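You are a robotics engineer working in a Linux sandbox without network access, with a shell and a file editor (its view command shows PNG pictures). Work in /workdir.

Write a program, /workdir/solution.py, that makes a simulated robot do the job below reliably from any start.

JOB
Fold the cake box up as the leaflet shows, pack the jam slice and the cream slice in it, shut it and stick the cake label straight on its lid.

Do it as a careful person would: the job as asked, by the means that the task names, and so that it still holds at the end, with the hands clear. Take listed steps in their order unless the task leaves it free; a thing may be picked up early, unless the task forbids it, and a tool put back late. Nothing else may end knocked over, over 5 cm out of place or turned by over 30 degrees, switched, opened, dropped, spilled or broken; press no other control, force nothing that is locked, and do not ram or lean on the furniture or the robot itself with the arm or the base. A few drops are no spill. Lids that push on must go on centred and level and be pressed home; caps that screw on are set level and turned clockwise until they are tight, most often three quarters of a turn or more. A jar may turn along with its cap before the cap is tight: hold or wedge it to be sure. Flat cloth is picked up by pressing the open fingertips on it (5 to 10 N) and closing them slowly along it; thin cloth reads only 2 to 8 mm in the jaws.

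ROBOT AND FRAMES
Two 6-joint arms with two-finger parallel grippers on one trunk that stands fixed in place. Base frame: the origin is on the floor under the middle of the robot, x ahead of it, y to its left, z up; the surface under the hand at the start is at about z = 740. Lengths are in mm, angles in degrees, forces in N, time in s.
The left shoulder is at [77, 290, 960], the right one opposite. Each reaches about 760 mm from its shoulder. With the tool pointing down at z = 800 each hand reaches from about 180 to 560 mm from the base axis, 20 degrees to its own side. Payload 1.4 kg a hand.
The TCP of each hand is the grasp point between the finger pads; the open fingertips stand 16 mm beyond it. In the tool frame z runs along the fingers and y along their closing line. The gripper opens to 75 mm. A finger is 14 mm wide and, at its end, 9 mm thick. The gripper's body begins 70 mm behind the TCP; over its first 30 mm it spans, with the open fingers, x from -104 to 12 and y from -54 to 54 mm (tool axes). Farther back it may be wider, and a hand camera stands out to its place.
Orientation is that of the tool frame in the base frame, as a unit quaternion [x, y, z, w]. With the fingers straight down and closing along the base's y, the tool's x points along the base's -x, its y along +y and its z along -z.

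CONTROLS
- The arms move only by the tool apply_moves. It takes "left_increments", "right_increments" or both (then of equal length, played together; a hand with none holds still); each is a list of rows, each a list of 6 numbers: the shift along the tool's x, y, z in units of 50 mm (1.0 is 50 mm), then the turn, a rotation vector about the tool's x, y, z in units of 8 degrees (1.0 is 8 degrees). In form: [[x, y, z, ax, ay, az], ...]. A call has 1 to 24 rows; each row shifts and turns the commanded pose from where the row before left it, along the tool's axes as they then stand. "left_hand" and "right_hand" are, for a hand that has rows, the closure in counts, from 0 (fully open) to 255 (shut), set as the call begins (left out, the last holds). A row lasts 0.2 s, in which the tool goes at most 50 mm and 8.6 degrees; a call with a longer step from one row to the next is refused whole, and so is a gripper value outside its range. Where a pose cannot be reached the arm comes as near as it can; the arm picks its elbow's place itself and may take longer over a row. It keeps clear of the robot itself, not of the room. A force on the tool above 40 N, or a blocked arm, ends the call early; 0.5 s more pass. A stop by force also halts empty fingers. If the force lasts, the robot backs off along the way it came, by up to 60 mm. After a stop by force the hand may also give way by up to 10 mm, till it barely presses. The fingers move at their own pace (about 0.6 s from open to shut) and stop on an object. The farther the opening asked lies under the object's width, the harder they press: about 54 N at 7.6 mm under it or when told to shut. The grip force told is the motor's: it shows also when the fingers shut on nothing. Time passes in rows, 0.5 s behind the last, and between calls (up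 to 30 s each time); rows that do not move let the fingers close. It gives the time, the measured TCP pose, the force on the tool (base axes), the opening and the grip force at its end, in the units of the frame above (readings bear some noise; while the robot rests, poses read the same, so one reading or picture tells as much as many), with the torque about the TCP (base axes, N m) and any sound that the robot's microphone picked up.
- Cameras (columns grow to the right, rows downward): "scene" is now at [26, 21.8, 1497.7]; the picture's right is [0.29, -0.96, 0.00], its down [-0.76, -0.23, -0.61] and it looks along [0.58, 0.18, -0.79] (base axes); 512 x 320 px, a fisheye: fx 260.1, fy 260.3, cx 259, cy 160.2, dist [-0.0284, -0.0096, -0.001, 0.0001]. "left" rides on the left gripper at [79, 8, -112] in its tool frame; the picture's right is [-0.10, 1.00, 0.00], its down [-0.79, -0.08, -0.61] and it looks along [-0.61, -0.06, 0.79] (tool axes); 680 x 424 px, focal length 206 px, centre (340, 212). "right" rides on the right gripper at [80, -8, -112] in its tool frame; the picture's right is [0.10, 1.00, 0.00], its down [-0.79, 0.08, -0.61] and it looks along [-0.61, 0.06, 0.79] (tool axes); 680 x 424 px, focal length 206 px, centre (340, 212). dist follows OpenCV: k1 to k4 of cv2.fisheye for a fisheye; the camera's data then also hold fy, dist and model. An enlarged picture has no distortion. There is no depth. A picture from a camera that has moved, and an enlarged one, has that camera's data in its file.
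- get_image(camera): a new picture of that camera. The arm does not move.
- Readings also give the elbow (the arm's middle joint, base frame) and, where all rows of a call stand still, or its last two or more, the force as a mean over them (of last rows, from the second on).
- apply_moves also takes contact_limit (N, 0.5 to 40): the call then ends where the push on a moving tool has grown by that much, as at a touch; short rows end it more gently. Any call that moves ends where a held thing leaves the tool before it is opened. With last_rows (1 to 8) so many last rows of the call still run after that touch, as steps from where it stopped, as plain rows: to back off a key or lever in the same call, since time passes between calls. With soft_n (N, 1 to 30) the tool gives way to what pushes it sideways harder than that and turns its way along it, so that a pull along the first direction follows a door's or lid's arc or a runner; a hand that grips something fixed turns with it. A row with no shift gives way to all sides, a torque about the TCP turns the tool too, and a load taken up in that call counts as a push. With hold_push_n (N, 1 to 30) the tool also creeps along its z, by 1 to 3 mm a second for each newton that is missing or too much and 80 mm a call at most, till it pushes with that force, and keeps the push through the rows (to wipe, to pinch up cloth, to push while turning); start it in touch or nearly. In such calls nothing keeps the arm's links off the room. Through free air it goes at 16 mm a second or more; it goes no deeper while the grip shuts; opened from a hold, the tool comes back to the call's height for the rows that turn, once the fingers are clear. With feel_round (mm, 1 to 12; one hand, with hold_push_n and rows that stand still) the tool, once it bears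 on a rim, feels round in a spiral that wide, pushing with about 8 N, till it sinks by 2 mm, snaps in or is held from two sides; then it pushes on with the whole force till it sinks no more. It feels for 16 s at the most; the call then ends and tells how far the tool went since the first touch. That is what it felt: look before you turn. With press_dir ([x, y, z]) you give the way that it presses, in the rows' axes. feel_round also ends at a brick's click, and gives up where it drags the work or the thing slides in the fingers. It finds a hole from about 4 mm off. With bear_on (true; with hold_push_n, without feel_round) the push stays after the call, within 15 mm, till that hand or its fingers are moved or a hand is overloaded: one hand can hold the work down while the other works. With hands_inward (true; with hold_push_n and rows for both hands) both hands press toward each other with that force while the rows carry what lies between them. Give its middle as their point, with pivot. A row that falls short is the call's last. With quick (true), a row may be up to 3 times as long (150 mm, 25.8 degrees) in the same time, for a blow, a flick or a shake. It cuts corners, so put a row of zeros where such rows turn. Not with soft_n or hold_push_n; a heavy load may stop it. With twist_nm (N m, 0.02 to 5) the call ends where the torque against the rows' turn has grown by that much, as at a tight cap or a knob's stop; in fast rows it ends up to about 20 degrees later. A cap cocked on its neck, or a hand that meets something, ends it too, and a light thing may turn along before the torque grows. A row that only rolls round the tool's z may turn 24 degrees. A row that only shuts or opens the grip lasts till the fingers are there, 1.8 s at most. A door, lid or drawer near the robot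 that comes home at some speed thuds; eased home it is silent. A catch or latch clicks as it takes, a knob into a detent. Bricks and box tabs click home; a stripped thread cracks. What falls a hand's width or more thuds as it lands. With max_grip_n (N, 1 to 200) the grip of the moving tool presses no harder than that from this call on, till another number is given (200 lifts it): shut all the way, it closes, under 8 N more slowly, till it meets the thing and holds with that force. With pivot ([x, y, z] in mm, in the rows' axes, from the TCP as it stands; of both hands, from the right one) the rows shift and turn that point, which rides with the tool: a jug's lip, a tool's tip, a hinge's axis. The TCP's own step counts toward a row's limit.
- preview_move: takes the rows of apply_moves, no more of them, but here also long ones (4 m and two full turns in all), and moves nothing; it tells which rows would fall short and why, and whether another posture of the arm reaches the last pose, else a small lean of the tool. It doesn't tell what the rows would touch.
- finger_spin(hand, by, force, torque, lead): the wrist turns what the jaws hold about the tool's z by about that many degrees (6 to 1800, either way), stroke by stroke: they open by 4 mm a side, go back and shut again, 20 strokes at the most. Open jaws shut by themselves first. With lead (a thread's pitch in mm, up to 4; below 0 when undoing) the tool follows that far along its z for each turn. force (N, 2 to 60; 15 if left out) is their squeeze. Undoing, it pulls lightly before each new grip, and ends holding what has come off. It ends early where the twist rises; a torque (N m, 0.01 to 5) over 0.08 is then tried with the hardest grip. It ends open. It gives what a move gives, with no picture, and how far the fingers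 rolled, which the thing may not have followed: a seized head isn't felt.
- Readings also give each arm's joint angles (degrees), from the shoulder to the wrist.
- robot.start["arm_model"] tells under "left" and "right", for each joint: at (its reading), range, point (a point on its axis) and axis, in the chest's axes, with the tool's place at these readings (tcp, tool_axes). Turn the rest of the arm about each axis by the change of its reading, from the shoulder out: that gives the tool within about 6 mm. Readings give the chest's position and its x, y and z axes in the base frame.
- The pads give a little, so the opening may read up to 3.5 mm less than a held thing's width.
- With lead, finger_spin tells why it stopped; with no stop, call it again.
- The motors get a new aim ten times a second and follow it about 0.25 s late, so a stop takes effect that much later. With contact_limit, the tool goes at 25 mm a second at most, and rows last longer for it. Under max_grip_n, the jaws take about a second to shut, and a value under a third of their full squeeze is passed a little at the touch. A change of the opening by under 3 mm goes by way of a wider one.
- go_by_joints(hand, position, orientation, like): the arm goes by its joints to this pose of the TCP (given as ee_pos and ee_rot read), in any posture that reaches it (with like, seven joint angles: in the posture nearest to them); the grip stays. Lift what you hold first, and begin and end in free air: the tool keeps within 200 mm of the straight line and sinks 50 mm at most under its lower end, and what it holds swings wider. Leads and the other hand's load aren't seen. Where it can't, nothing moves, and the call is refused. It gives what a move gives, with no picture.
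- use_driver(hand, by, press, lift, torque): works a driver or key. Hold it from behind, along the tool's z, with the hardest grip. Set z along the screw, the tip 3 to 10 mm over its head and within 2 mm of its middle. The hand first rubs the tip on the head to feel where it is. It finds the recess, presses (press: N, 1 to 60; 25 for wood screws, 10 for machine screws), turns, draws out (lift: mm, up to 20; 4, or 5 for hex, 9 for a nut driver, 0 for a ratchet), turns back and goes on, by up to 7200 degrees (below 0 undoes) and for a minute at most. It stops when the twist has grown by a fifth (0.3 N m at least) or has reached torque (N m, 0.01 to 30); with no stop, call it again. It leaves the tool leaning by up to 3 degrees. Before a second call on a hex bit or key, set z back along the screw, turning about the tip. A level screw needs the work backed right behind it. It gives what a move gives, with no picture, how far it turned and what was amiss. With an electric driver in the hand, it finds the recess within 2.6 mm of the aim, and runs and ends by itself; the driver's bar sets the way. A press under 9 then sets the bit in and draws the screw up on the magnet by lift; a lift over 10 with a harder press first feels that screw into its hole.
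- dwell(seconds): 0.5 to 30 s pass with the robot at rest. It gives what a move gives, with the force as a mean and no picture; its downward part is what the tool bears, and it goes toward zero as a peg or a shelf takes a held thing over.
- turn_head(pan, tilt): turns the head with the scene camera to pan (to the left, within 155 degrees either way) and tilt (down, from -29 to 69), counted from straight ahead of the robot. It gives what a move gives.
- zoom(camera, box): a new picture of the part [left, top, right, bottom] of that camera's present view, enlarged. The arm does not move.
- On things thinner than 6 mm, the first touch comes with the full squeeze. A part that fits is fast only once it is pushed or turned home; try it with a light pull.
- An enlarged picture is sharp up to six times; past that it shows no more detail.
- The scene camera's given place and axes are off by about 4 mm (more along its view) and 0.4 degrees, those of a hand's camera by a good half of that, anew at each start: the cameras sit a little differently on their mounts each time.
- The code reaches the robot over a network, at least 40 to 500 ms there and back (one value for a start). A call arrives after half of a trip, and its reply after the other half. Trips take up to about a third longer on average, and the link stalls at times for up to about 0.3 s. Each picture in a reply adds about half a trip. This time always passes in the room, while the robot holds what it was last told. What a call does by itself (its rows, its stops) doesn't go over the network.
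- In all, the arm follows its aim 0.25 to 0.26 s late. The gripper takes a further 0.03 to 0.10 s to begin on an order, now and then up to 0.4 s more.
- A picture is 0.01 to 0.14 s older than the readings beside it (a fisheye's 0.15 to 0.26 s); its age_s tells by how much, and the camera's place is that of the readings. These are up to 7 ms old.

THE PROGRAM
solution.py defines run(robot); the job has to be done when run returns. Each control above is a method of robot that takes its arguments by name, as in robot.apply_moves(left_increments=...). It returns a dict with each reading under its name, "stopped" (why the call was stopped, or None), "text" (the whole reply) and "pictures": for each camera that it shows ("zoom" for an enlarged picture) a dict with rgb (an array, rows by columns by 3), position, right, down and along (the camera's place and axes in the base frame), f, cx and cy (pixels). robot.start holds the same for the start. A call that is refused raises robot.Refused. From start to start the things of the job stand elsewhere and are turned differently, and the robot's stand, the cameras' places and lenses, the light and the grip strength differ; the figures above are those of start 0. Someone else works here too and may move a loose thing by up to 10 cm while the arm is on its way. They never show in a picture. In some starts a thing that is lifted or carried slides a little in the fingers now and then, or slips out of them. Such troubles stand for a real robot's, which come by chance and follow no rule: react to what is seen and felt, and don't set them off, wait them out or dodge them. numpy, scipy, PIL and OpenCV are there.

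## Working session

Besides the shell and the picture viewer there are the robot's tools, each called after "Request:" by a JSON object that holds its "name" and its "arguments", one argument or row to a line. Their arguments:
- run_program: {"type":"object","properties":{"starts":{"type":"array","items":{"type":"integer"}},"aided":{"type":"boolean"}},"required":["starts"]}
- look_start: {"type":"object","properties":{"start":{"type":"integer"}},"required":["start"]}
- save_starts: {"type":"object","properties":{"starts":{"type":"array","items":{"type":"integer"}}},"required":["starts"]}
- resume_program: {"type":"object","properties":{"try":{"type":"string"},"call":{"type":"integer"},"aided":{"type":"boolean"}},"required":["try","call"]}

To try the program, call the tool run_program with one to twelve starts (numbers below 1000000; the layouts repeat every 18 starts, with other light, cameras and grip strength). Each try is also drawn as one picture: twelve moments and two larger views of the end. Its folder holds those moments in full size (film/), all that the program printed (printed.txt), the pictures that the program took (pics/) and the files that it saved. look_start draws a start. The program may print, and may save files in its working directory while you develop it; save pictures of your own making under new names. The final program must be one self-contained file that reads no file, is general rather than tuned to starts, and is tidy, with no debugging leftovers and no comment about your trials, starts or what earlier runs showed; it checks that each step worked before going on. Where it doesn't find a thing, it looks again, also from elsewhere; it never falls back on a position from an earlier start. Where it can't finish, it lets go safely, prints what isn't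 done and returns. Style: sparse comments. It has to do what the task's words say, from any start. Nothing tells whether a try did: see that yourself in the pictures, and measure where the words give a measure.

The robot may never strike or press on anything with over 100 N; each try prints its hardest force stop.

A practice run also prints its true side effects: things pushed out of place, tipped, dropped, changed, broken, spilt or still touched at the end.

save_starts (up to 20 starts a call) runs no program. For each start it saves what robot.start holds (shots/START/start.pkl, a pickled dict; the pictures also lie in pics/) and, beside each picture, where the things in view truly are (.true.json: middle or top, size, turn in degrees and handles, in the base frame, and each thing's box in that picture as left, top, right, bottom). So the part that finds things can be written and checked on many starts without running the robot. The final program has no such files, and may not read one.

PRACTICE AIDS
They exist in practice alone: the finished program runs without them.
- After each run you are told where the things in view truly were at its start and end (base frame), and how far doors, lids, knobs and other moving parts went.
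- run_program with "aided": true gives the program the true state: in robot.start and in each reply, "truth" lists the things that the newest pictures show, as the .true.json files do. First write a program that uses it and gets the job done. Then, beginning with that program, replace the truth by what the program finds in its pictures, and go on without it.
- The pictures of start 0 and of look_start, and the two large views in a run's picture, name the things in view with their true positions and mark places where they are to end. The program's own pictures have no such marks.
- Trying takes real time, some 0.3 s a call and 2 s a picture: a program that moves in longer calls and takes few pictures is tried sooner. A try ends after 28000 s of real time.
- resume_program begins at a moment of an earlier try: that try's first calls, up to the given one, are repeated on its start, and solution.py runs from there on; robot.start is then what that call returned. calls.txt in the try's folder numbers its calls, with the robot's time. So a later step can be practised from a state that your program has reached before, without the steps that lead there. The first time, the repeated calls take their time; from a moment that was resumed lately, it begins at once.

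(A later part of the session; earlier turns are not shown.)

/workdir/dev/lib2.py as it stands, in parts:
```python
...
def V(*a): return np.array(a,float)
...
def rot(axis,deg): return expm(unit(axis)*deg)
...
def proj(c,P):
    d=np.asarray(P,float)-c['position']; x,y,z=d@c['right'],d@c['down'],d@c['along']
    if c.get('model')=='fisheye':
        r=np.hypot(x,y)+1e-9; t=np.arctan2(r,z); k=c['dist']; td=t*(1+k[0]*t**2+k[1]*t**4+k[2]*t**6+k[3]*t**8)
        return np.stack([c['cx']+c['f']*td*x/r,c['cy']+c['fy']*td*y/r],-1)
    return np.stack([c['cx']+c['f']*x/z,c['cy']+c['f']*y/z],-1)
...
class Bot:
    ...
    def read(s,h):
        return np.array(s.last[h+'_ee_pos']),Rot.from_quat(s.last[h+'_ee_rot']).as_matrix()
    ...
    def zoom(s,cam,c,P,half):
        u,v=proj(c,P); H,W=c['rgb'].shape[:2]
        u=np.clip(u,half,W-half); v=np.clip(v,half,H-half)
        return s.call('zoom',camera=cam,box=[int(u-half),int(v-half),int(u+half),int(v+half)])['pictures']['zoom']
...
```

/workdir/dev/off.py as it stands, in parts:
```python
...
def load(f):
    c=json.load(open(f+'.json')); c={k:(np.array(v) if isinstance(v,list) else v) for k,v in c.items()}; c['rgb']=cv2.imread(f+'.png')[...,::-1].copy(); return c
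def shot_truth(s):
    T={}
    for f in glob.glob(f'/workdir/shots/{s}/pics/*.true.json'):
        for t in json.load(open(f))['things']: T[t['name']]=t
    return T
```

```bash
cd /workdir && cat dev/s2.py && echo ------- && cat dev/s3.py && echo ------- && cat dev/e40.py && echo ------ && cat dev/label0.py && echo ----- && cat dev/fake.py && cat mk.sh res.sh
```

```text
def hold_front(b,h,w0=80,u=48,lean=35):
    O,B,W=where(b); U,Vv=B[:,0],B[:,1]; s=SIDE[h]; b.expect('fw')
    def f(w,out=0,N=0):
        R=rot(U,90-w)@rot(Vv,s*lean)@frame(-Z,s*U)
        return tip(W(s*u,-46-28*cosd(w),28*sind(w))-R[:,2]*out+Z*out*.3,R,F=-Z*N)
    go(b,h,f(w0,65),f(w0,32),gap=30); b.settle(h,n=1); go(b,h,15,f(w0)); b.grip(h,0,1,max_grip_n=30)
    go(b,h,10,f(w0,0,4),f(93,0,5),f(91,0,3),turn=4); b.expect(fw=90); b.mem['front',h]=[f(90),f(88,35),f(88,70)]
def free_front(b,h):
    w=b.mem['front',h]; b.expect('fw'); go(b,h,w[0]); b.grip(h,24,1,max_grip_n=200); go(b,h,25,*w[1:])
def tuckpose(b,h,u=45,side=20):
    O,B,W=where(b); U,Vv=B[:,0],B[:,1]; s=SIDE[h]; e=lambda a:Vv*cosd(a)+Z*sind(a)
    def z(be,th,ps,P=0,Ft=0,d=22,out=0):
        R=rot(U,ps-90)@rot(Vv,s*side)@frame(-Z,s*U)
        return tip(W(s*u,46,.7)+52*e(be)+89.6*e(th)+d*e(ps)-R[:,2]*out,R,F=-P*e(th)+Ft*e(th+90))
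    return z
def crease(b,h,H,o,n,R,a0,top,names,r=30,gap=36):
    """fold the flap that points along o from its hinge H toward n, the panel ending between the jaws"""
    I=(0,0,16); c=lambda a,k,back=0:tip(H+r*(o*cosd(a)+n*sind(a))-n*k-R[:,2]*back,R)
    go(b,h,c(a0-25,gap/2+8,50),30,c(a0-25,gap/2+8),gap=gap); b.settle(h,n=1)
    go(b,h,10,*[c(a,gap/2+8) for a in(20,45,70)],c(95,gap/2+9)); st(b,95,h,I,*names)
    go(b,h,10,tip(H-o*16+n*3,R),tip(H-o*32,R)); b.settle(h,n=1); st(b,'in',h,I,*names)
    b.grip(h,32*np.tan(np.radians(180-top))+1.5,2); st(b,top,h,I,*names)
def uncrease(b,h,H,o,n,R,names,gap=36):
    go(b,h,12,tip(H-o*25,R),tip(H+o*8+n*3,R),30,tip(H+o*45+n*3-R[:,2]*20,R),gap=gap); st(b,'out',h,(0,0,16),*names)
def wingargs(b,h):
    O,B,W=where(b); U,Vv=B[:,0],B[:,1]; s=SIDE[h]
    return W(s*77.3,46,102),s*U,-Vv,rot(Vv,s*55)@frame(-Z,s*U)
def need(b,**lim):
    for n,(lo,hi) in lim.items():
        a=ang(b,n)[0]
        if not lo<=a<=hi and not hasattr(type(b.r),'physical'): park(b,*HANDS); raise RuntimeError(f'{n}={a}')
def resync(b,*hs):
    for h in hs:
        p,R=b.cmd[h]; b.call('go_by_joints',hand=h,position=[*map(float,p)],orientation=[*map(float,Rot.from_matrix(R).as_quat())],like=list(b.last[h+'_joint angles'])); b.cmd[h]=(p,R)
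def shut(b,h,top=140,u=20):
    O,B,W=where(b); U,Vv=B[:,0],B[:,1]; s=SIDE[h]; g=OTHER[h]; I=(0,0,16); nm=('fw','bw','l','tf','llw','rlw'); e=lambda a:Vv*cosd(a)+Z*sind(a); H=W(s*u,46,52.7)
    def f(phi,along,depth,lean,gap,side=20,N=0,back=0):
        R=rot(U,lean)@rot(Vv,s*side)@frame(-Z,s*U); P=H+e(90+phi)*along+e(180+phi)*depth
        return tip(P+e(180+lean)*gap/2-R[:,2]*back,R,F=-Z*N)
    b.expect('tf','l'); G=36
    def c(a,k=G+8,lean=0,back=0): return f(0,89.6+30*cosd(a),30*sind(a)-k,lean,G,back=back)
    go(b,h,c(-15,back=35),30,c(-15),gap=G); b.settle(h,n=1)
    go(b,h,10,c(20),c(45),c(70,lean=-5),c(95,G+9,-10)); st(b,95,h,I,*nm)
    go(b,h,10,f(0,72,-5,-15,G),f(0,58,-4,-15,G)); b.settle(h,n=1); st(b,'in',h,I,*nm)
    G=2*32*sind(90-top/2)+1.5; go(b,h,5,f(0,58,-1,-15,G),gap=G,hold=2); st(b,top,h,I,*nm); b.expect('tf','l','llw','rlw',tf=top)
    uncrease(b,g,*wingargs(b,g),nm); go(b,g,(V(300,-SIDE[g]*300,930),DOWN))
    for phi in(15,30,45,60,70):
        go(b,h,10,f(phi,58,-1,phi-15-phi/14,G,N=4),turn=6); b.expect('tf','l','llw','rlw',l=phi); st(b,phi,h,I,*nm)
    O,B,W=where(b); U,Vv=B[:,0],B[:,1]; H=W(s*u,46,52.7)
    for phi,lean,G in((71,32,28),(72,15,36),(73,0,52)):
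        go(b,h,6,f(phi,58,-1,lean,G,N=4),gap=G,turn=5); st(b,(phi,lean),h,I,*nm)
    b.expect('tf','l',l=88,tf=90)
    for phi,N in((82,5),(90,6),(91,10)):
        go(b,h,6,f(phi,58,-1,-8,G,N=N),hold=2); st(b,(phi,N),h,I,*nm)
    go(b,h,6,f(88,58,-1,-8,G),f(80,58,-4,-8,G),30,f(80,58,-4,-8,G,back=60)); st(b,'shut',h,I,*nm)
def ears_down(b,h,N=12):
    O,B,W=where(b); U,Vv=B[:,0],B[:,1]; s=SIDE[h]; R=rot(Vv,s*27)@frame(-Z,s*U); nm=('fw','bw',h[0]+'fe',h[0]+'be'); I=(0,0,16); b.expect(*nm[2:])
    P=lambda u,z,N=0:tip(W(s*u,2,z),R,F=-Z*N)
    go(b,h,P(80,95),P(88,60),gap=44); b.settle(h); go(b,h,8,P(88,49,3),P(88,48,6),hold=1); st(b,'land',h,I,*nm)
    for gap,u,z in((36,82,46),(28,73,43),(20,63,41)): go(b,h,8,P(u,z,8),gap=gap,hold=1); st(b,gap,h,I,*nm)
    go(b,h,P(63,41,N)); b.expect(*nm[2:],fw=90,bw=90); b.mem['pin',h]=(W(s*70,2,44),R,I)
-------
def shut(b,h='right',u=50,th0=32,t0=56,T=120,r=32):
    O,B,W=where(b); U,Vv=B[:,0],B[:,1]; s=SIDE[h]; I=(0,0,16); nm=('fw','bw','l','tf','llw','rlw'); e=lambda a:Vv*cosd(a)+Z*sind(a); H=W(s*u,46,52.7)
    tool=lambda lean,side=15:rot(U,lean)@rot(Vv,s*side)@frame(-Z,s*U); y=np.sign(tool(0)[:,1]@Vv)
    def push(th,t,G,lean,roll=0,P=0,N=0,off=0,up=0):
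        return tip(H+89.6*e(th)+(r+roll)*e(th+t)-(.75+off)*e(th+t+90)+Z*up,tool(lean),(0,-y*(G/2+(8 if roll<0 else 0)),16),-P*e(th)-Z*N)
    def press(th,G,lean,N,up=0): return tip(H+(89.6-r)*e(th)-.75*e(th+90)+Z*up,tool(lean),(0,y*G/2,16),-Z*N)
    b.expect('tf','l'); G=44
    def edge(th,t,lean,P=0,off=0,up=0): return tip(H+89.6*e(th)+46.4*e(th+t)+Vv*off+Z*up,tool(lean),(0,-y*(G/2+11),5),-P*e(th))
    hold_front(b,OTHER[h],90,42,42); b.expect('tf','l')
    go(b,h,edge(th0,t0,28,off=14,up=35),30,edge(th0,t0,28,off=14),gap=G); b.settle(h,n=1)
    for way in((edge(th0+3,t0+3,28,2),edge(46,72,22,3)),(edge(56,90,12,5),push(65,108,G,5,1,7)),(push(78,T,G,-2,1,9),),(push(90,T,G,-6,0,9),)):
        go(b,h,8,*way,turn=5); st(b,'push',h,I,*nm)
    b.expect(l=0,tf=T); free_front(b,OTHER[h]); park(b,OTHER[h]); b.expect('tf','l')
    G=2*r*cosd(T/2)+1.5; go(b,h,6,push(104,T,G,-8,0,7,1),push(112,T,G,-6,0,2,6),gap=G); st(b,'wedge',h,I,*nm); b.expect('tf','l','llw','rlw')
    for th in(125,138,148,157):
        go(b,h,8,press(th,G,min(th-T,30),6),turn=6); b.expect('tf','l','llw','rlw',l=th-90,tf=T); st(b,th,h,I,*nm)
    for th,lean,G in((158,20,42),(159,8,52),(161,0,60)):
        go(b,h,6,press(th,G,lean,5),gap=G,turn=5); st(b,(th,lean),h,I,*nm)
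    b.expect('tf','l',l=88,tf=90)
    for th,N in((172,6),(180,7),(181,12)):
        go(b,h,6,press(th,G,-5,N),hold=2); st(b,(th,N),h,I,*nm)
    go(b,h,6,press(180,G,-5,0),press(180,G,-5,0,12),30,press(180,G,-5,0,70)); st(b,'shut',h,I,*nm)
-------
def main(b):
    where(b)
    if b.n<50: start(b)
    rest(b)
def start(b):
    shift_slice(b,'jam slice',(330,360),0); sideflap(b,'left'); aside(b,'right'); carry(b,'left',-1,(345,0),-90); sideflap(b,'right'); resync(b,*HANDS)
    wing(b,'right'); wing(b,'left'); park(b,'left'); resync(b,*HANDS); need(b,llw=(78,105),rlw=(78,105)); carry(b,'right',1,(355,-70),0); resync(b,*HANDS); print('SIDEWAYS',b.n)
def rest(b):
    front(b); back(b); need(b,bw=(80,100)); resync(b,*HANDS); print('BW',b.n); front2(b); need(b,fw=(82,100)); park(b,'left'); resync(b,'left'); carry(b,'right',1,(360,-10),-90); resync(b,'right'); print('BACK',b.n)
    clamp(b,'left'); ear(b,'right',-1); ear(b,'right',1); unclamp(b,'left'); resync(b,*HANDS); need(b,rfe=(65,95),rbe=(65,95))
    clamp(b,'right'); ear(b,'left',-1); ear(b,'left',1); resync(b,'left'); need(b,lfe=(65,95),lbe=(65,95))
    holder(b,'left'); side(b,'right',True); unpin(b,'left'); aside(b,'left'); resync(b,*HANDS); need(b,row=(85,95),riw=(80,100))
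    holder(b,'right'); side(b,'left'); unpin(b,'right'); aside(b,'left'); resync(b,*HANDS); need(b,low=(85,95),liw=(80,100)); print('TRAY',b.n)
    park(b,'left'); shut(b); park(b,*HANDS); b.pic('scene'); b.angles()
------
def main(b):
    O,B,W=where(b); h='right'; t=b.truth()['cake label']; P=V(*t['centre'])+b.mem['d'][0]; L=rot(Z,t['yaw']); A,F=L[:,0],L[:,1]; R=frame(-Z,-F)
    def look(tag,pic=True):
        if pic: c=b.pic(h)
        t=b.truth().get('cake label')
        if pic: b.zoom(h,c,b.read(h)[0]+b.read(h)[1]@V(-15,0,16),70)
        print(b.n,tag,b.last[h+'_finger_gap'],L.T@(b.at(h)-P),t and [t[k] for k in('centre','yaw','tilt','foot_top_z')])
    go(b,h,tip(P-F*24+Z*50,R),tip(P-F*24+Z*20,R),gap=62); b.settle(h)
    for f,d,sink,lean in((24,7,0,0),(24,6,4,0),(18,4,3,0),(24,6,-3,0),(30,7,4,0),(24,6,0,15)):
        Rl=rot(A,lean)@R; go(b,h,tip(P-F*f+Z*12,Rl),10,tip(P-F*f-Z*d,Rl)); b.settle(h)
        b.grip(h,49,1,max_grip_n=200); go(b,h,2,tip(P-F*f-Z*(d+sink),Rl),gap=43,hold=2); look((f,d,sink,lean),False); b.grip(h,37,2); look('  37'); b.grip(h,62,2); look('  open',False)
    Rl=R; go(b,h,tip(P-F*24+Z*12,Rl),10,tip(P-F*24-Z*6,Rl)); b.settle(h); b.grip(h,49,1); go(b,h,2,tip(P-F*24-Z*10,Rl),gap=43,hold=2); b.grip(h,38,2)
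    go(b,h,8,tip(P-F*24+Z*8,R),25,tip(P-F*24+Z*40,R)); look('up')
    R2=frame(-Z,-B[:,1]); Q=W(22,-24,1.5)
    go(b,h,35,tip(Q+Z*110,R2),tip(Q+Z*25,R2)); b.settle(h); go(b,h,8,tip(Q,R2),tip(Q,R2,F=-Z*3)); look('down')
    b.grip(h,48,2,max_grip_n=200); b.grip(h,58,2); look('open'); go(b,h,10,tip(Q+Z*30,R2)); look('off')
    Q=W(22,0,1.5); go(b,h,tip(Q+Z*20,R2),gap=12,hold=2); go(b,h,8,tip(Q,R2),tip(Q,R2,F=-Z*8),hold=2);go(b,h,15,tip(Q+Z*25,R2)); look('pressed')
    park(b,h); c=b.pic('scene'); b.zoom('scene',c,Q,45)
-----
"""dry run of solution.py: python3 dev/fake.py RUN CALL"""
import sys,glob,os,builtins
src=open('/workdir/solution.py').read(); geo=open('/workdir/dev/geo2.py').read()
import pickle
run=sys.argv[1]; call=int(sys.argv[2])
hist=pickle.load(open(glob.glob(f'/workdir/runs/{run}*/hist.pkl')[0],'rb')); H=[h for h in hist if h[0]<=call]
truth={}
for h in H:
    for t in h[4].get('truth',[]): truth[t['name']]=t
last=[h[4] for h in H if 'left_ee_pos' in h[4]][-1]
os.makedirs('/tmp/fake',exist_ok=True); os.chdir('/tmp/fake')
say=print; exec(src); exec(geo)
if len(sys.argv)<4: print=lambda *a,**k:None
ALL={}
class Fake:
    class Refused(Exception): pass
    def __init__(s):
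        s.cmd=dict(H[-1][3]); s.q={h:joints(last,h) for h in HANDS}; s.gap={h:last[h+'_finger_gap'] for h in HANDS}; s.n=call; s.start=s.rep()
    def rep(s):
        r=dict(text='',stopped=None,truth=list(truth.values()),clock=0,pictures={})
        for h in HANDS:
            p,R=s.cmd[h]; r.update({h+'_ee_pos':p,h+'_ee_rot':Rot.from_matrix(R).as_quat(),h+'_joint angles':np.insert(s.q[h],2,0),h+'_finger_gap':s.gap[h],h+'_gripper_force':0,h+'_force':[0,0,0],h+'_moment':[0,0,0]})
        return r
    def apply_moves(s,**kw):
        s.n+=1; W={}
        for h in HANDS:
            if h+'_hand' in kw: s.gap[h]=75*(1-kw[h+'_hand']/255)
        N=max(len(kw.get(h+'_increments',[])) for h in HANDS)
        for i in range(N):
            for h in HANDS:
                if h+'_increments' in kw:
                    r=V(*kw[h+'_increments'][i]); p,R=s.cmd[h]; s.cmd[h]=(p+R@r[:3]*50,R@expm(r[3:]*8))
                    if norm(r[:3])>1.001 or norm(r[3:])>1.075: W['step']=(0,i)
                    s.q[h],e=ik(h,*s.cmd[h],s.q[h]); m=np.minimum(s.q[h]-QLO,QHI-s.q[h])
                    if e>.5 or m.min()<2: W[h+' reach']=min(W.get(h+' reach',(9,)),(round(float(m.min()-e),1),i,list(np.round(s.q[h]).astype(int).tolist())))
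            S={h:spheres(h,s.q[h],s.gap[h]) for h in HANDS}; d=clear(*S.values())
            if d[0]<6: W['arms']=min(W.get('arms',(99,)),(round(d[0]),i,*d[1:]))
            for h in HANDS:
                d=deck(S[h])
                if d[0]<12: W[h+' deck']=min(W.get(h+' deck',(99,)),(round(d[0]),i,d[1]))
        s.warn(W); return s.rep()
    def physical(s,aim,T,kw):
        W={}; cur={h:aim[h][:2] for h in HANDS}; q=dict(s.q); gap={h:75*(1-kw[h+'_hand']/255) if h+'_hand' in kw else s.gap[h] for h in HANDS}
        for k in range(max(len(t) for t in T.values())):
            nx={h:T[h][min(k,len(T[h])-1)][:2] if h in T else cur[h] for h in HANDS}
            n=int(max(norm(nx[h][0]-cur[h][0])/25+norm(logm(nx[h][1]@cur[h][1].T))/12 for h in HANDS))+1
            for f in np.arange(1,n+1)/n:
                S={}
                for h in HANDS:
                    q[h],e=ik(h,cur[h][0]*(1-f)+nx[h][0]*f,expm(logm(nx[h][1]@cur[h][1].T)*f)@cur[h][1],q[h]); S[h]=a=spheres(h,q[h],gap[h])
                    if e>.5: W['P '+h+' reach']=(round(e),k)
                    m=len(WR)+len(BODY); z=a[:m,2]-a[:m,3]-742
                    if z.min()<4: W['P '+h+' table']=min(W.get('P '+h+' table',(99,)),(round(z.min()),k,part(z.argmin())))
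                    d=deck(a)
                    if d[0]<4: W['P '+h+' deck']=min(W.get('P '+h+' deck',(99,)),(round(d[0]),k,d[1]))
                    l=truth['cake label']; Bf=rot(Z,l['yaw']); c=np.abs((a[:,:3]-V(*l['centre'][:2],777)-Bf@V(0,49,0))@Bf)-(60,59,38); d=np.linalg.norm(np.maximum(c,0),axis=1)-a[:,3]
                    if d.min()<6: W['P '+h+' feeder']=min(W.get('P '+h+' feeder',(99,)),(round(d.min()),k,part(d.argmin())))
                if 'A' in BOT[0].mem:
                    for h in T:
                        for nm_,v_ in card_hits(*fk(h,q[h])[:2],gap[h],BOT[0].mem['O'],BOT[0].mem['B'],BOT[0].mem['A']).items():
                            if nm_ not in BOT[0].mem.get('touch',()): W[h[0]+'>'+nm_]=min(W.get(h[0]+'>'+nm_,(99,)),(*v_,k))
                d=clear(*S.values())
                if d[0]<6: W['P arms']=min(W.get('P arms',(99,)),(round(d[0]),k,*d[1:]))
            cur=nx
        s.warn(W)
    def warn(s,W):
        if W:
            f=sys._getframe(); ls=[]
            while f:
                if f.f_code.co_filename=='<string>': ls.append(f'{f.f_code.co_name}:{f.f_lineno-NL}')
                f=f.f_back
            ls=[l for l in ls[::-1] if l.split(':')[0] not in('main','path','move','call','apply_moves','warn','physical','run','go','grip','still','pin','unpin')]
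            D=ALL.setdefault((ls[0],ls[1].split(':')[0] if len(ls)>1 else ''),{}); ln=ls[1].split(':')[1] if len(ls)>1 else ''
            for k,v in W.items():
                if k.startswith('P ') and 'reach' in k: v=(-v[0],)+v[1:]
                if k not in D or v[0]<D[k][0]: D[k]=(*v,'L'+ln)
    def get_image(s,camera): s.n+=1; r=s.rep(); r['pictures']={camera:dict(rgb=np.zeros((424,680,3),np.uint8),position=X,right=X,down=Y,along=Z,f=200,cx=340,cy=212)}; return r
    def zoom(s,**k): return s.get_image('zoom')
    def __getattr__(s,n):
        def f(**k): s.n+=1; return s.rep()
        return f
NL=0
ang=lambda b,*n:[b.mem.get('A',{}).get(x,0) for x in n]
where=lambda b:(b.mem['O'],b.mem['B'],lambda u,v,z,O=b.mem['O'],B=b.mem['B']:O+B@V(u,v,z))
BOT=[]; _i=Bot.__init__
def _j(s,r): _i(s,r); BOT.append(s)
Bot.__init__=_j
Bot.settle=lambda *a,**k:None
Bot.save=Bot.dump=lambda s:None
run_=globals()['run']; run_(Fake()); [say(*k,'|',*[a+' '+','.join(map(str,b)).replace(' ','')+';' for a,b in v.items()]) for k,v in ALL.items()]; say('dry run done')
#!/bin/bash
cd /workdir; cat "$@" > solution.py; python3 -m py_compile solution.py
#!/bin/bash
# res.sh rundir call files... : build solution.py for a resume
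cd /workdir; R=$1; N=$2; shift; shift
cat "$@" > solution.py
python3 - <<P
import pickle,glob
f=glob.glob('runs/$R*/**/state.pkl',recursive=True)[0]
log=pickle.load(open(f,'rb')); log={$N:log[$N]}
open('solution.py','a').write('\nRESUME=($N,%r)\n'%pickle.dumps(log).hex())
P
python3 -m py_compile solution.py
```

```bash
cd /workdir && cat dev/vis0.py && echo ------- && cat dev/cal.py && echo ------- && cat dev/off.py dev/rect.py dev/lay.py dev/e42.py && cat dev/geo2.py
```

```text
TABLE=740.0
def outline():
    arc=[(51.3+22*np.cos(a),212.1+22*np.sin(a)) for a in np.radians(np.arange(0,91,15))]
    notch=[(10.5*np.sin(a),-98+10.5*np.cos(a)) for a in np.radians(np.arange(0,91,22.5))]
    ear=[(83.5,97),(100,95.5),(125.2,81),(125.2,53),(121,48.6)]
    side=[(125,46.9),(138,46.9),(138,44.2),(193.3,41.2),(193.3,9),(195.2,8.5)]
    half=notch+[(83.5,-98)]+[(u,-v) for u,v in ear+side]+(ear+side)[::-1]+[(83.5,98),(77.5,98),(77.5,100.5),(84,101.6),(90.7,104.1),(100.7,111.6),(110.7,123.1),(121.4,138.3),(121.4,167.8),(77.5,182.6),(77.5,187.5),(73.3,187.5)]+arc
    return np.array(half+[(-u,v) for u,v in half[::-1][:-1]])
def samples(poly,step=5):
    P=[];N=[]
    for a,b in zip(poly,np.roll(poly,-1,0)):
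        L=np.linalg.norm(b-a)
        if L<5: continue
        d=(b-a)/L; n=max(1,int(L/step))
        for t in (np.arange(n)+.5)/n: P.append(a+(b-a)*t); N.append((d[1],-d[0]))
    P,N=np.array(P),np.array(N)
    return np.c_[P,np.full(len(P),1.5)],np.c_[N,np.zeros(len(N))]
OUT_P,OUT_N=samples(outline())
def campose(c): return V(*c['position']),np.column_stack([c['right'],c['down'],c['along']])
def withpose(c,p,R): return dict(c,position=p,right=R[:,0],down=R[:,1],along=R[:,2])
def sample(img,uv):
    uv=(uv-.5).astype(np.float32)
    return cv2.remap(img,uv[...,0],uv[...,1],cv2.INTER_LINEAR,borderMode=cv2.BORDER_REPLICATE)
def pink_edges(c,P,N,reach,mask=None):
    """offset (px) of the card's edge along each projected normal"""
    img=c['rgb'].astype(np.float32); H,W=img.shape[:2]
    uv=proj(c,P); t=proj(c,P+np.cross(Z,N))-uv; n=np.c_[t[:,1],-t[:,0]]; n/=np.linalg.norm(n,axis=1)[:,None]
    n*=np.sign(((proj(c,P+N)-uv)*n).sum(1))[:,None]
    s=np.arange(-reach-4,reach+4.01,.5); G=uv[:,None]+n[:,None]*s[None,:,None]
    rgb=sample(img,G); D=rgb[...,0]-rgb[...,1]; S=rgb.sum(-1)+30; C=D/S
    g=(D[:,:-4]-D[:,4:])[:,6:-6]; ci,co=C[:,:-16],C[:,16:]
    g=g/S[:,:-16]*((ci>.06)&(ci<.2)&(co<.045))
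    k=g.argmax(1); i=np.arange(len(k)); kk=np.clip(k,1,g.shape[1]-2)
    a,b,d=g[i,kk-1],g[i,kk],g[i,kk+1]
    off=s[8:-8][k]+np.clip(.25*(a-d)/np.minimum(a-2*b+d,-1e-6),-.5,.5)
    E=uv+n*off[:,None]
    ok=(g[i,k]>.02)&(E>5).all(1)&(E<(W-5,H-5)).all(1)&((P-c['position'])@c['along']>20)
    if mask is not None: ok&=sample(mask,E[None])[0]<.5
    return E,n,ok
def fit_camera(c,O,B,mask=None,reaches=(30,16,8,4,3)):
    p,R=campose(c); P=O+OUT_P@B.T; N=OUT_N@B.T
    for reach in reaches:
        E,n,ok=pink_edges(withpose(c,p,R),P,N,reach,mask)
        for it in range(6):
            f=lambda x:((proj(withpose(c,p+x[:3],Rot.from_rotvec(x[3:]/200).as_matrix()@R),P[ok])-E[ok])*n[ok]).sum(1)
            r=f(np.zeros(6)); J=np.array([(f(e*.01)-r)/.01 for e in np.eye(6)]).T
            w=1/(1+(r/(reach/6 if it>1 else reach/2))**2)
            x=-np.linalg.solve(J.T@(J*w[:,None])+.01*np.eye(6),J.T@(w*r))
            p=p+x[:3]; R=Rot.from_rotvec(x[3:]/200).as_matrix()@R
    good=np.abs(r)<1
    return p,R,good.sum(),ok.sum(),np.sqrt(np.mean(r[good]**2)),(E[ok],r,ok)
-------
from scipy.optimize import least_squares
def own_mask(c):
    dark=(c['rgb'].astype(int).sum(-1)<170).astype(np.uint8); dark[:170]=0; dark[:,:165]=0; dark[:,515:]=0
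    return cv2.dilate(dark,np.ones((7,7),np.uint8)).astype(np.float32)
def true_cam(b,h,c):
    tp,tR=b.read(h); a,A=b.pose(h); p0,R0=campose(c); m=b.mem.get('mount',{}).get(h,np.zeros(6))
    return withpose(c,a+A@(tR.T@(p0-tp)+m[:3]),A@expm(m[3:])@tR.T@R0)
def bundle(shots,O,B):
    def res(x):
        out=[x[:2]/15,x[2:3]/3]; D=rot(Z,x[2])
        for k,h in enumerate(HANDS):
            off,m=x[3+12*k:9+12*k],x[9+12*k:15+12*k]
            out+=[off/V(1,1,1.2,2,2,3),m[:3]/1.5,m[3:]/.2]
            for hh,q,cp,cR,p,R in shots:
                if hh!=h: continue
                a,A=fk(h,q+off)[:2]; p=O+V(x[0],x[1],0)+D@(p-O); E=D@R@(A@expm(m[3:])@cR).T
                out+=[(p-E@A@(cp+m[:3])-a)/1.,logm(E)/.3]
        return np.concatenate(out)
    r=least_squares(res,np.zeros(27),loss='soft_l1',f_scale=2); return r.x,r.fun
def calibrate(b,O,B):
    shots=[]; C=O+B@V(0,30,0)
    for h,s in(('right',-1),('left',1)):
        for dx,dy,z,yaw,side,back in((-70,70,870,0,0,0),(-30,110,850,70,0,0),(-40,40,840,-35,30,0),(0,60,840,20,10,20),(-50,100,830,100,25,5)):
            R=rot(X,-s*side)@rot(Y,-back)@rot(Z,-s*yaw)@DOWN; p=V(max(C[0]+dx,290),C[1]+s*dy,z)
            for _ in range(12):
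                if ik(h,p,R)[1]<.1 and ik(h,p,R)[0][3]<80: break
                p+=unit(V(77,s*290,z)-p)*15
            b.move(**{h:(p,R)},step=48,turn=8.5,hold=1); c=b.pic(h)
            cp,cR,good,n,rms,_=fit_camera(true_cam(b,h,c),O,B,own_mask(c))
            tp,tR=b.read(h); p0,R0=campose(c); print(h,good,n,round(rms,2))
            if good>60: shots.append((h,ik(h,tp,tR,b.q(h))[0],tR.T@(p0-tp),tR.T@R0,cp,cR))
        b.move(**{h:(V(250,s*330,960),DOWN)},step=48,turn=8.5)
    x,r=bundle(shots,O,B); np.set_printoptions(precision=2); print(x[:3],'\n',x[3:15],'\n',x[15:],'rms',np.sqrt((r**2).mean())); np.set_printoptions(precision=1)
    b.off={'left':x[3:9],'right':x[15:21]}; b.mem.update(mount={'left':x[9:15],'right':x[21:27]},O=O+V(x[0],x[1],0),B=rot(Z,x[2])@B); pickle.dump(shots,open('shots.pkl','wb'))
-------
import json,glob,sys,pickle
def load(f):
    c=json.load(open(f+'.json')); c={k:(np.array(v) if isinstance(v,list) else v) for k,v in c.items()}; c['rgb']=cv2.imread(f+'.png')[...,::-1].copy(); return c
def shot_truth(s):
    T={}
    for f in glob.glob(f'/workdir/shots/{s}/pics/*.true.json'):
        for t in json.load(open(f))['things']: T[t['name']]=t
    return T
import sys; sys.path.insert(0,'dev')
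from lib0 import *
import json
def load(f):
    c=json.load(open(f+'.json')); c={k:(np.array(v) if isinstance(v,list) else v) for k,v in c.items()}; c['rgb']=cv2.imread(f+'.png')[...,::-1].copy(); return c
if __name__=='__main__':
    S=4; us=np.arange(-10,210,1/S); vs=np.arange(250,-110,-1/S); U,V=np.meshgrid(us,vs)
    a=np.radians(-92.2); P=np.array([346,-60,741.5])+U[...,None]*[np.cos(a),np.sin(a),0]+V[...,None]*[-np.sin(a),np.cos(a),0]
    out=np.zeros(U.shape+(3,),np.uint8)
    for n in(8,11,10):
        c=load(f'runs/004_start8/pics/{n:03d}_zoom'); uv=proj(c,P).astype(np.float32)
        im=cv2.remap(c['rgb'],uv[...,0]-.5,uv[...,1]-.5,cv2.INTER_CUBIC); ok=(uv>2).all(-1)&(uv<509).all(-1); out[ok]=im[ok]
    out=out[...,::-1].copy()
    for u in range(0,210,20):
        for v in range(-100,250,20): cv2.drawMarker(out,((u+10)*S,(250-v)*S),(255,0,0),cv2.MARKER_CROSS,7)
        cv2.putText(out,str(u),((u+10)*S-10,12),0,.45,(0,255,255))
    for v in range(-100,250,20): cv2.putText(out,str(v),(0,(250-v)*S+4),0,.45,(0,255,255))
    cv2.imwrite('pics/rect.png',out)
import sys; sys.path.insert(0,'dev')
from rect import *
ims=[]
for i in range(18):
    S=0.42; xs=np.arange(850,130,-1/S); ys=np.arange(620,-700,-1/S); Yg,Xg=np.meshgrid(ys,xs)
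    P=np.stack([Xg,Yg,Xg*0+740],-1); c=load(f'shots/{i}/pics/000_scene'); uv=proj(c,P).astype(np.float32)
    im=cv2.remap(c['rgb'],uv[...,0],uv[...,1],cv2.INTER_CUBIC)[...,::-1].copy()
    px=lambda p:(int((620-p[1])*S),int((850-p[0])*S))
    T={}
    for cc in ['scene','left','right']:
        for t in json.load(open(f'shots/{i}/pics/000_{cc}.true.json'))['things']: T[t['name']]=t
    def rect(C,yaw,a,b,col):
        R=rot(Z,yaw); q=np.array([px(V(*C)+R@V(s*a/2,t*b/2,0)) for s,t in((1,1),(1,-1),(-1,-1),(-1,1))]); cv2.polylines(im,[q],True,col)
    l=T['cake label']; rect(V(*l['centre'])+rot(Z,l['yaw'])@V(0,49,0),l['yaw'],120,118,(0,255,255))
    for n in('jam slice','cream slice'): rect(T[n]['centre'],T[n]['yaw'],70,42,(0,255,0))
    for x in range(200,801,100):
        for y in range(-600,601,100): cv2.circle(im,px((x,y)),1,(255,0,0) if y and x!=400 else (255,255,255),-1)
    cv2.putText(im,str(i),(5,20),0,.7,(0,255,255),2); ims.append(im)
cv2.imwrite('pics/m.png',np.vstack([np.hstack(ims[i:i+3]) for i in range(0,18,3)]))
def main(b):
    b.call('turn_head',pan=0,tilt=62); b.move(left=(V(250,330,960),DOWN),right=(V(250,-330,960),DOWN)); b.pic('scene')
    t=b.truth()['cake box']; calibrate(b,V(*t['centre'][:2],740),rot(Z,t['yaw'])); c=b.pic('scene'); where(b)
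    for box in((130,60,390,240),(40,60,220,240),(300,60,480,240)): b.call('zoom',camera='scene',box=list(box))
    b.pic('scene'); print('READY',b.n)
def links(h,q):
    m=V(1,1 if h=='left' else -1,1); pts=JP*m; ax=JA*(m if h=='left' else -m); R=np.eye(3); F=[]
    for j in range(6):
        Q=expm(ax[j]*(q[j]-Q0[j])); o=pts[j].copy()
        pts[j:]=(pts[j:]-o)@Q.T+o; ax[j:]=ax[j:]@Q.T; R=Q@R
        F.append((o,R*m))
    return F[2:]
WR=[(0,0,0,0,40),(0,60,0,30,38),(0,120,0,50,36),(0,180,5,55,37),(0,245,0,60,35),(1,1,-35,-13,30),(1,1,20,0,30),(1,63,1,-50,39),(1,68,-5,-76,34),(1,74,0,-81,31),(2,-31,-10,-6,27),(2,-45,-3,-16,31),(2,20,8,5,43)]
BODY=[(x,y,z,5) for x in np.linspace(-101,8,8) for y in np.linspace(-48,48,7) for z in(-76,-98) if abs(y)<(45 if x<-90 else 99)]+[(-44,0,-115,32),(-44,0,-135,32)]+[(79+a,b,-112+c,8) for a in(-10,10) for b in(-12,12) for c in(-12,8)]+[(52,0,-122,9),(25,0,-115,9)]
FING=[(x,y,z,3) for z in np.linspace(13,-68,10) for x in np.linspace(4.5,-4.5-.8*(13-z),5) for y in(3,5+.06*(13-z))]
def spheres(h,q,gap):
    F=links(h,q); p,R=fk(h,q)[:2]; W=np.array([[*(F[l][0]+F[l][1]@V(x,y,z)),r] for l,x,y,z,r in WR])
    f=np.array(FING); T=np.vstack([BODY,f+(0,gap/2,0,0),(f+(0,gap/2,0,0))*(1,-1,1,1)])
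    return np.vstack([W,np.c_[p+T[:,:3]@R.T,T[:,3]]])
def clear(a,b):
    d=np.linalg.norm(a[:,None,:3]-b[None,:,:3],axis=-1)-a[:,3][:,None]-b[:,3]; i,j=np.unravel_index(d.argmin(),d.shape); return d[i,j],part(i),part(j)
def part(i): return 'arm%d'%WR[i][0] if i<len(WR) else 'cam' if len(WR)+len(BODY)-10<=i<len(WR)+len(BODY) else 'body' if i<len(WR)+len(BODY) else 'fing'
def deck(a):
    d=np.hypot(np.maximum(a[:,0]-166,0),np.maximum(a[:,2]-866,0))-a[:,3]; return d.min(),part(d.argmin())
FTIP=[(x,y,z,1.5) for z in np.linspace(14.5,-68,22) for x in np.linspace(6,-6-.8*(14.5-z),int(3+(14.5-z)/7)) for y in(1.5,6.5+.3*(14.5-z))]
def hand_cloud(p,R,gap):
    f=np.array(FTIP); T=np.vstack([BODY,f+(0,gap/2,0,0),(f+(0,gap/2,0,0))*(1,-1,1,1)])
    return p+T[:,:3]@R.T,T
def card_hits(p,R,gap,O,B,A,margin=2,skip=8):
    P,T=hand_cloud(p,R,gap); P=(P-O)@B; out={}
    for name,(Q,t) in fold(A).items():
        poly=np.array(PANELS[name][3],float); L=(P-t)@Q; a=poly; d=np.roll(poly,-1,0)-a; ok=(d**2).sum(1)>0; a,d=a[ok],d[ok]
        w=L[:,None,:2]-a; s=np.clip((w*d).sum(-1)/(d*d).sum(-1),0,1); e=np.linalg.norm(w-s[...,None]*d,axis=-1).min(1)
        cr=((a[:,1]>L[:,1:2])!=(a[:,1]+d[:,1]>L[:,1:2]))&(w[...,0]<w[...,1]*d[:,0]/np.where(d[:,1]==0,1e-9,d[:,1])); e[cr.sum(1)%2==1]=0
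        D=np.hypot(e,L[:,2])-.75-T[:,3]; D[T[:,2]>16-skip]=99; i=D.argmin()
        if D[i]<margin: out[name]=(int(round(D[i])),'up%d'%(16-T[i,2]))
    return out
```

```bash
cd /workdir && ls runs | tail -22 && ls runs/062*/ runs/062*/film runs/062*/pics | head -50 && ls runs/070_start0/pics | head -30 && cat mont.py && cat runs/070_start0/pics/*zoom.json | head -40
```

```text
056_start3
057_start3
058_start3
059_start3
060_start3
061_start3
062_start3
063_start3
064_start3
065_start3
066_start3
067_start3
068_start3
069_start3
070_start0
070_start1
070_start14
070_start16
070_start4
070_start7
071_start3
072_start3
runs/062_start3/:
calls.txt
film
film.png
hist.pkl
printed.txt
solution.py
state.pkl

runs/062_start3/film:
00_294s.png
01_311s.png
02_311s.png
03_329s.png
04_329s.png
05_347s.png
06_347s.png
07_366s.png
08_366s.png
09_387s.png
10_387s.png
11_387s.png
000_left.json
000_left.png
000_right.json
000_right.png
000_scene.json
000_scene.png
003_scene.json
003_scene.png
005_right.json
005_right.png
008_right.json
008_right.png
010_right.json
010_right.png
013_right.json
013_right.png
015_right.json
015_right.png
019_left.json
019_left.png
022_left.json
022_left.png
024_left.json
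024_left.png
027_left.json
027_left.png
029_left.json
029_left.png
032_scene.json
032_scene.png
import sys,cv2,numpy as np
# mont.py out cols width files...
out,cols,w=sys.argv[1],int(sys.argv[2]),int(sys.argv[3])
ims=[]
for f in sys.argv[4:]:
    i=cv2.imread(f); i=cv2.resize(i,(w,int(i.shape[0]*w/i.shape[1])),interpolation=cv2.INTER_AREA)
    cv2.putText(i,f.split('/')[-1][:-4],(3,14),0,0.5,(0,255,255),1); ims.append(i)
rows=[]
for k in range(0,len(ims),cols):
    r=ims[k:k+cols]; h=max(i.shape[0] for i in r); R=np.zeros((h,w*cols,3),np.uint8)
    for j,i in enumerate(r): R[:i.shape[0],j*w:(j+1)*w]=i
    rows.append(R)
cv2.imwrite('/workdir/pics/'+out+'.png',np.vstack(rows))
{"position": [18.8, -0.1, 1486.1], "right": [-0.0013, -1.0, 0.0], "down": [-0.8834, 0.0012, -0.4687], "along": [0.4687, -0.0006, -0.8834], "f": 434.6, "cx": 253.4, "cy": 277.9, "age_s": 0.201}{"position": [18.8, -0.1, 1486.1], "right": [-0.0013, -1.0, 0.0], "down": [-0.8834, 0.0012, -0.4687], "along": [0.4687, -0.0006, -0.8834], "f": 446.9, "cx": 579.5, "cy": 286.8, "age_s": 0.218}{"position": [18.8, -0.1, 1486.1], "right": [-0.0013, -1.0, 0.0], "down": [-0.8834, 0.0012, -0.4687], "along": [0.4687, -0.0006, -0.8834], "f": 440.5, "cx": -70.3, "cy": 286.6, "age_s": 0.224}ls: cannot access 'runs/062*/pics': No such file or directory
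```

```bash
cd /workdir && ls runs/070_start0/pics | tail -12 && python3 mont.py m 3 520 runs/062_start3/film/11*.png runs/071_start3/film/11*.png runs/070_start0/pics/033_zoom.png runs/070_start0/pics/010_right.png runs/070_start7/pics/003_scene.png runs/070_start7/pics/033_zoom.png
```

```text
029_left.json
029_left.png
032_scene.json
032_scene.png
033_zoom.json
033_zoom.png
034_zoom.json
034_zoom.png
035_zoom.json
035_zoom.png
036_scene.json
036_scene.png
```

View /workdir/pics/m.png

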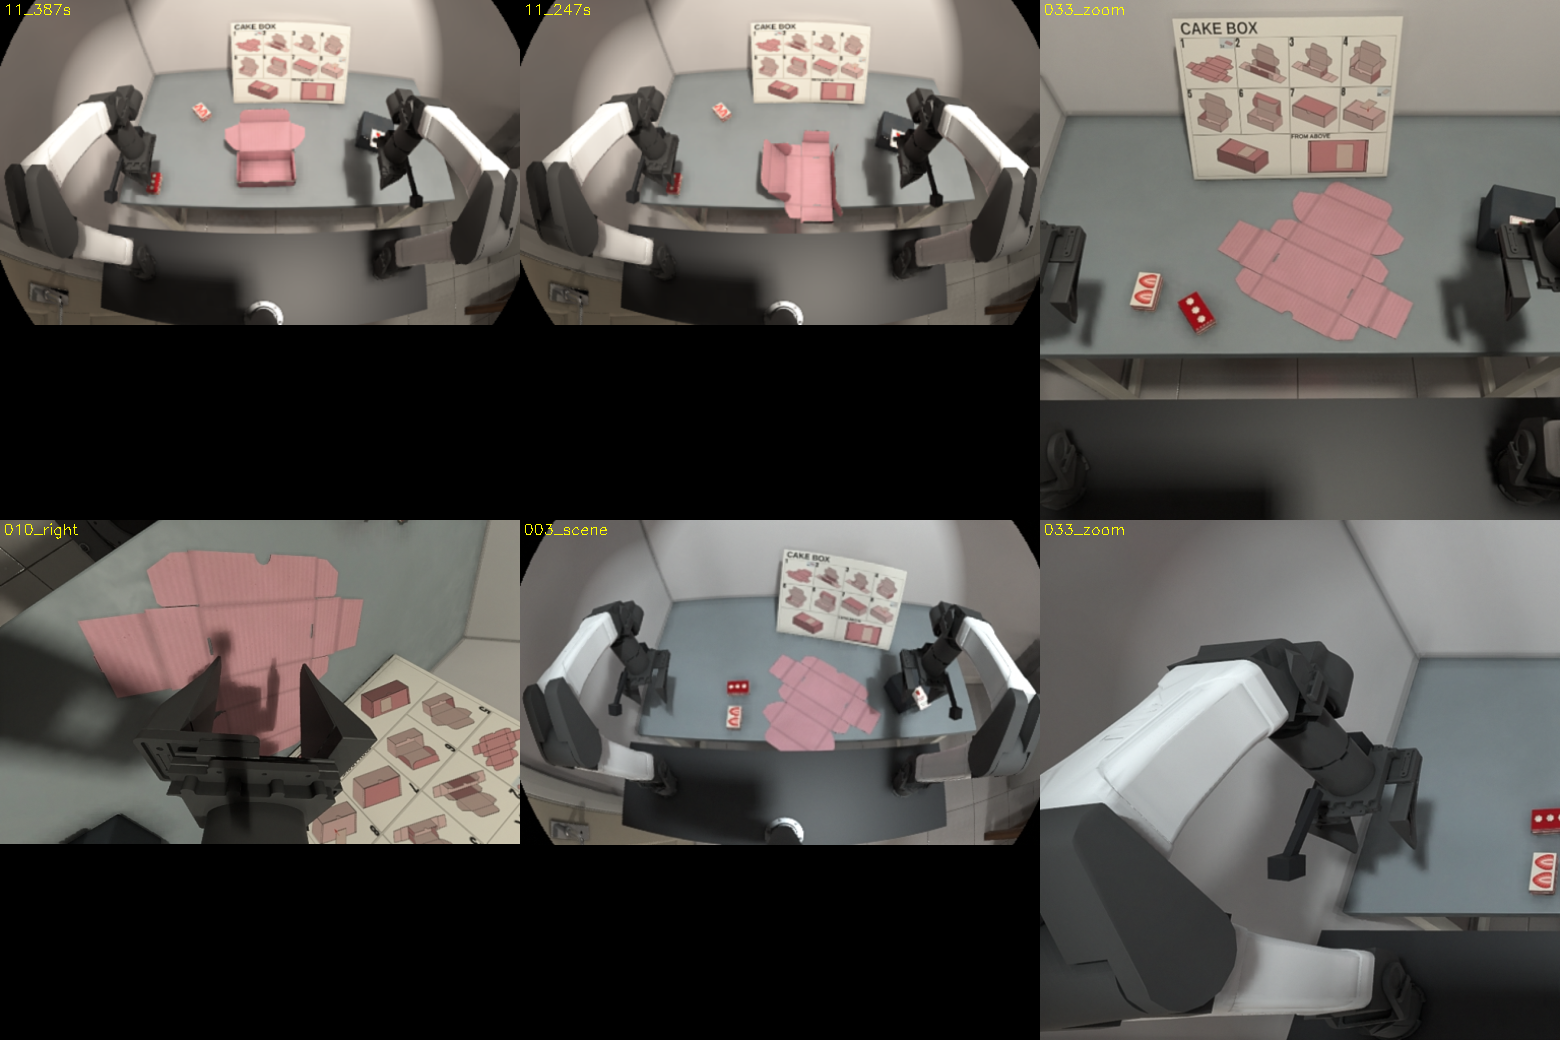

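```bash
cd /workdir && cat > /tmp/t1.py <<'E'
exec(open('dev/lib2.py').read()); exec(open('dev/off.py').read())
ims=[]
def patch(c,C,yaw,z,S=3,a=55):
    g=np.arange(-a,a,1/S); U,W=np.meshgrid(g,-g); P=V(C[0],C[1],z)+np.stack([U,W,0*U],-1)@rot(Z,yaw).T; uv=proj(c,P).astype(np.float32)
    return cv2.remap(c['rgb'],uv[...,0]-.5,uv[...,1]-.5,cv2.INTER_CUBIC)[...,::-1]
for s,fs in((0,('033_zoom','022_left')),(7,('033_zoom','022_left'))):
    T=shot_truth(s)
    if s==0: print({k:{a:b for a,b in v.items() if a in('centre','size','yaw','foot_top_z')} for k,v in T.items() if 'now' not in v})
    for f in fs:
        fn=sorted(glob.glob(f'runs/070_start{s}/pics/*{f[3:]}.png')); f=fn[0] if 'zoom' in f else fn[2]
        if s==7 and 'zoom' in f: f=fn[0] if 0 else sorted(glob.glob(f'runs/070_start{s}/pics/*zoom.png'))[0]
        c=load(f[:-4])
        for n in('jam slice','cream slice'): ims.append(patch(c,T[n]['centre'],T[n]['yaw'],767))
T=shot_truth(3); l=T['cake label']
for f in sorted(glob.glob('runs/068_start3/pics/*right.png'))[:2]+['shots/3/pics/000_right.png','shots/3/pics/000_scene.png']: ims.append(patch(load(f[:-4]),l['centre'],l['yaw'],815))
cv2.imwrite('pics/m.png',np.vstack([np.hstack(ims[i:i+4]) for i in range(0,12,4)]))
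for s in range(18):
    T=shot_truth(s); print(s,*[(n[:4],*[int(x) for x in T[n]['centre'][:2]],int(T[n]['yaw'])) for n in('cake box','jam slice','cream slice','cake label')])
E
python3 /tmp/t1.py
```

```text
{'cake box': {'centre': [426.0, -38.0, 741.0], 'size': [171.0, 92.0, 2.0], 'yaw': -120.0, 'foot_top_z': [740.0, 742.0]}, 'jam slice': {'centre': [343.0, 174.0, 753.0], 'size': [70.0, 42.0, 27.0], 'yaw': -146.0, 'foot_top_z': [740.0, 767.0]}, 'cake box inside': {'size': [132.0, 66.0], 'yaw': -120.0}, 'cream slice': {'centre': [386.0, 272.0, 753.0], 'size': [70.0, 42.0, 27.0], 'yaw': -6.0, 'foot_top_z': [740.0, 767.0]}, 'cake label': {'centre': [473.0, -425.0, 815.0], 'size': [48.0, 70.0, 0.0], 'yaw': -106.0, 'foot_top_z': [815.0, 816.0]}}
0 ('cake', 426, -38, -120) ('jam ', 343, 174, -146) ('crea', 386, 272, -6) ('cake', 473, -425, -106)
1 ('cake', 476, -134, -90) ('jam ', 411, 244, 110) ('crea', 523, 289, -120) ('cake', 497, -486, -68)
2 ('cake', 313, -47, -83) ('jam ', 420, 278, -59) ('crea', 436, 150, 60) ('cake', 436, -386, -119)
3 ('cake', 407, -41, -89) ('jam ', 354, 199, -63) ('crea', 621, 228, -139) ('cake', 468, -371, -108)
4 ('cake', 460, 22, -63) ('jam ', 529, 290, -35) ('crea', 421, 293, 67) ('cake', 502, -325, -66)
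5 ('cake', 320, -40, -117) ('jam ', 238, 159, -88) ('crea', 375, 386, 69) ('cake', 353, -340, -98)
6 ('cake', 459, -125, -57) ('jam ', 643, 74, -158) ('crea', 425, 264, 128) ('cake', 480, -500, -75)
7 ('cake', 379, -127, 55) ('jam ', 387, 147, -86) ('crea', 286, 151, -1) ('cake', 322, -426, -68)
8 ('cake', 346, -60, -92) ('jam ', 418, 227, 145) ('crea', 318, 160, 158) ('cake', 471, -385, -67)
9 ('cake', 426, -101, -87) ('jam ', 325, 173, 31) ('crea', 491, 178, 36) ('cake', 411, -347, -123)
10 ('cake', 427, -31, -57) ('jam ', 444, 286, -169) ('crea', 578, 171, -43) ('cake', 336, -307, -120)
11 ('cake', 463, -60, 103) ('jam ', 464, 190, -115) ('crea', 286, 113, 99) ('cake', 452, -402, -86)
12 ('cake', 348, -58, -117) ('jam ', 409, 214, -17) ('crea', 520, 174, 35) ('cake', 346, -393, -117)
13 ('cake', 466, -9, -108) ('jam ', 516, 182, 4) ('crea', 400, 182, 41) ('cake', 414, -450, -68)
14 ('cake', 442, 21, -96) ('jam ', 642, 169, 116) ('crea', 507, 240, -115) ('cake', 553, -289, -89)
15 ('cake', 453, -2, -122) ('jam ', 392, 184, -40) ('crea', 605, 166, -84) ('cake', 537, -475, -76)
16 ('cake', 403, 99, -80) ('jam ', 377, 354, 61) ('crea', 541, 383, 16) ('cake', 378, -337, -83)
17 ('cake', 383, -158, -83) ('jam ', 549, 160, 99) ('crea', 303, 168, 44) ('cake', 427, -468, -89)
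```

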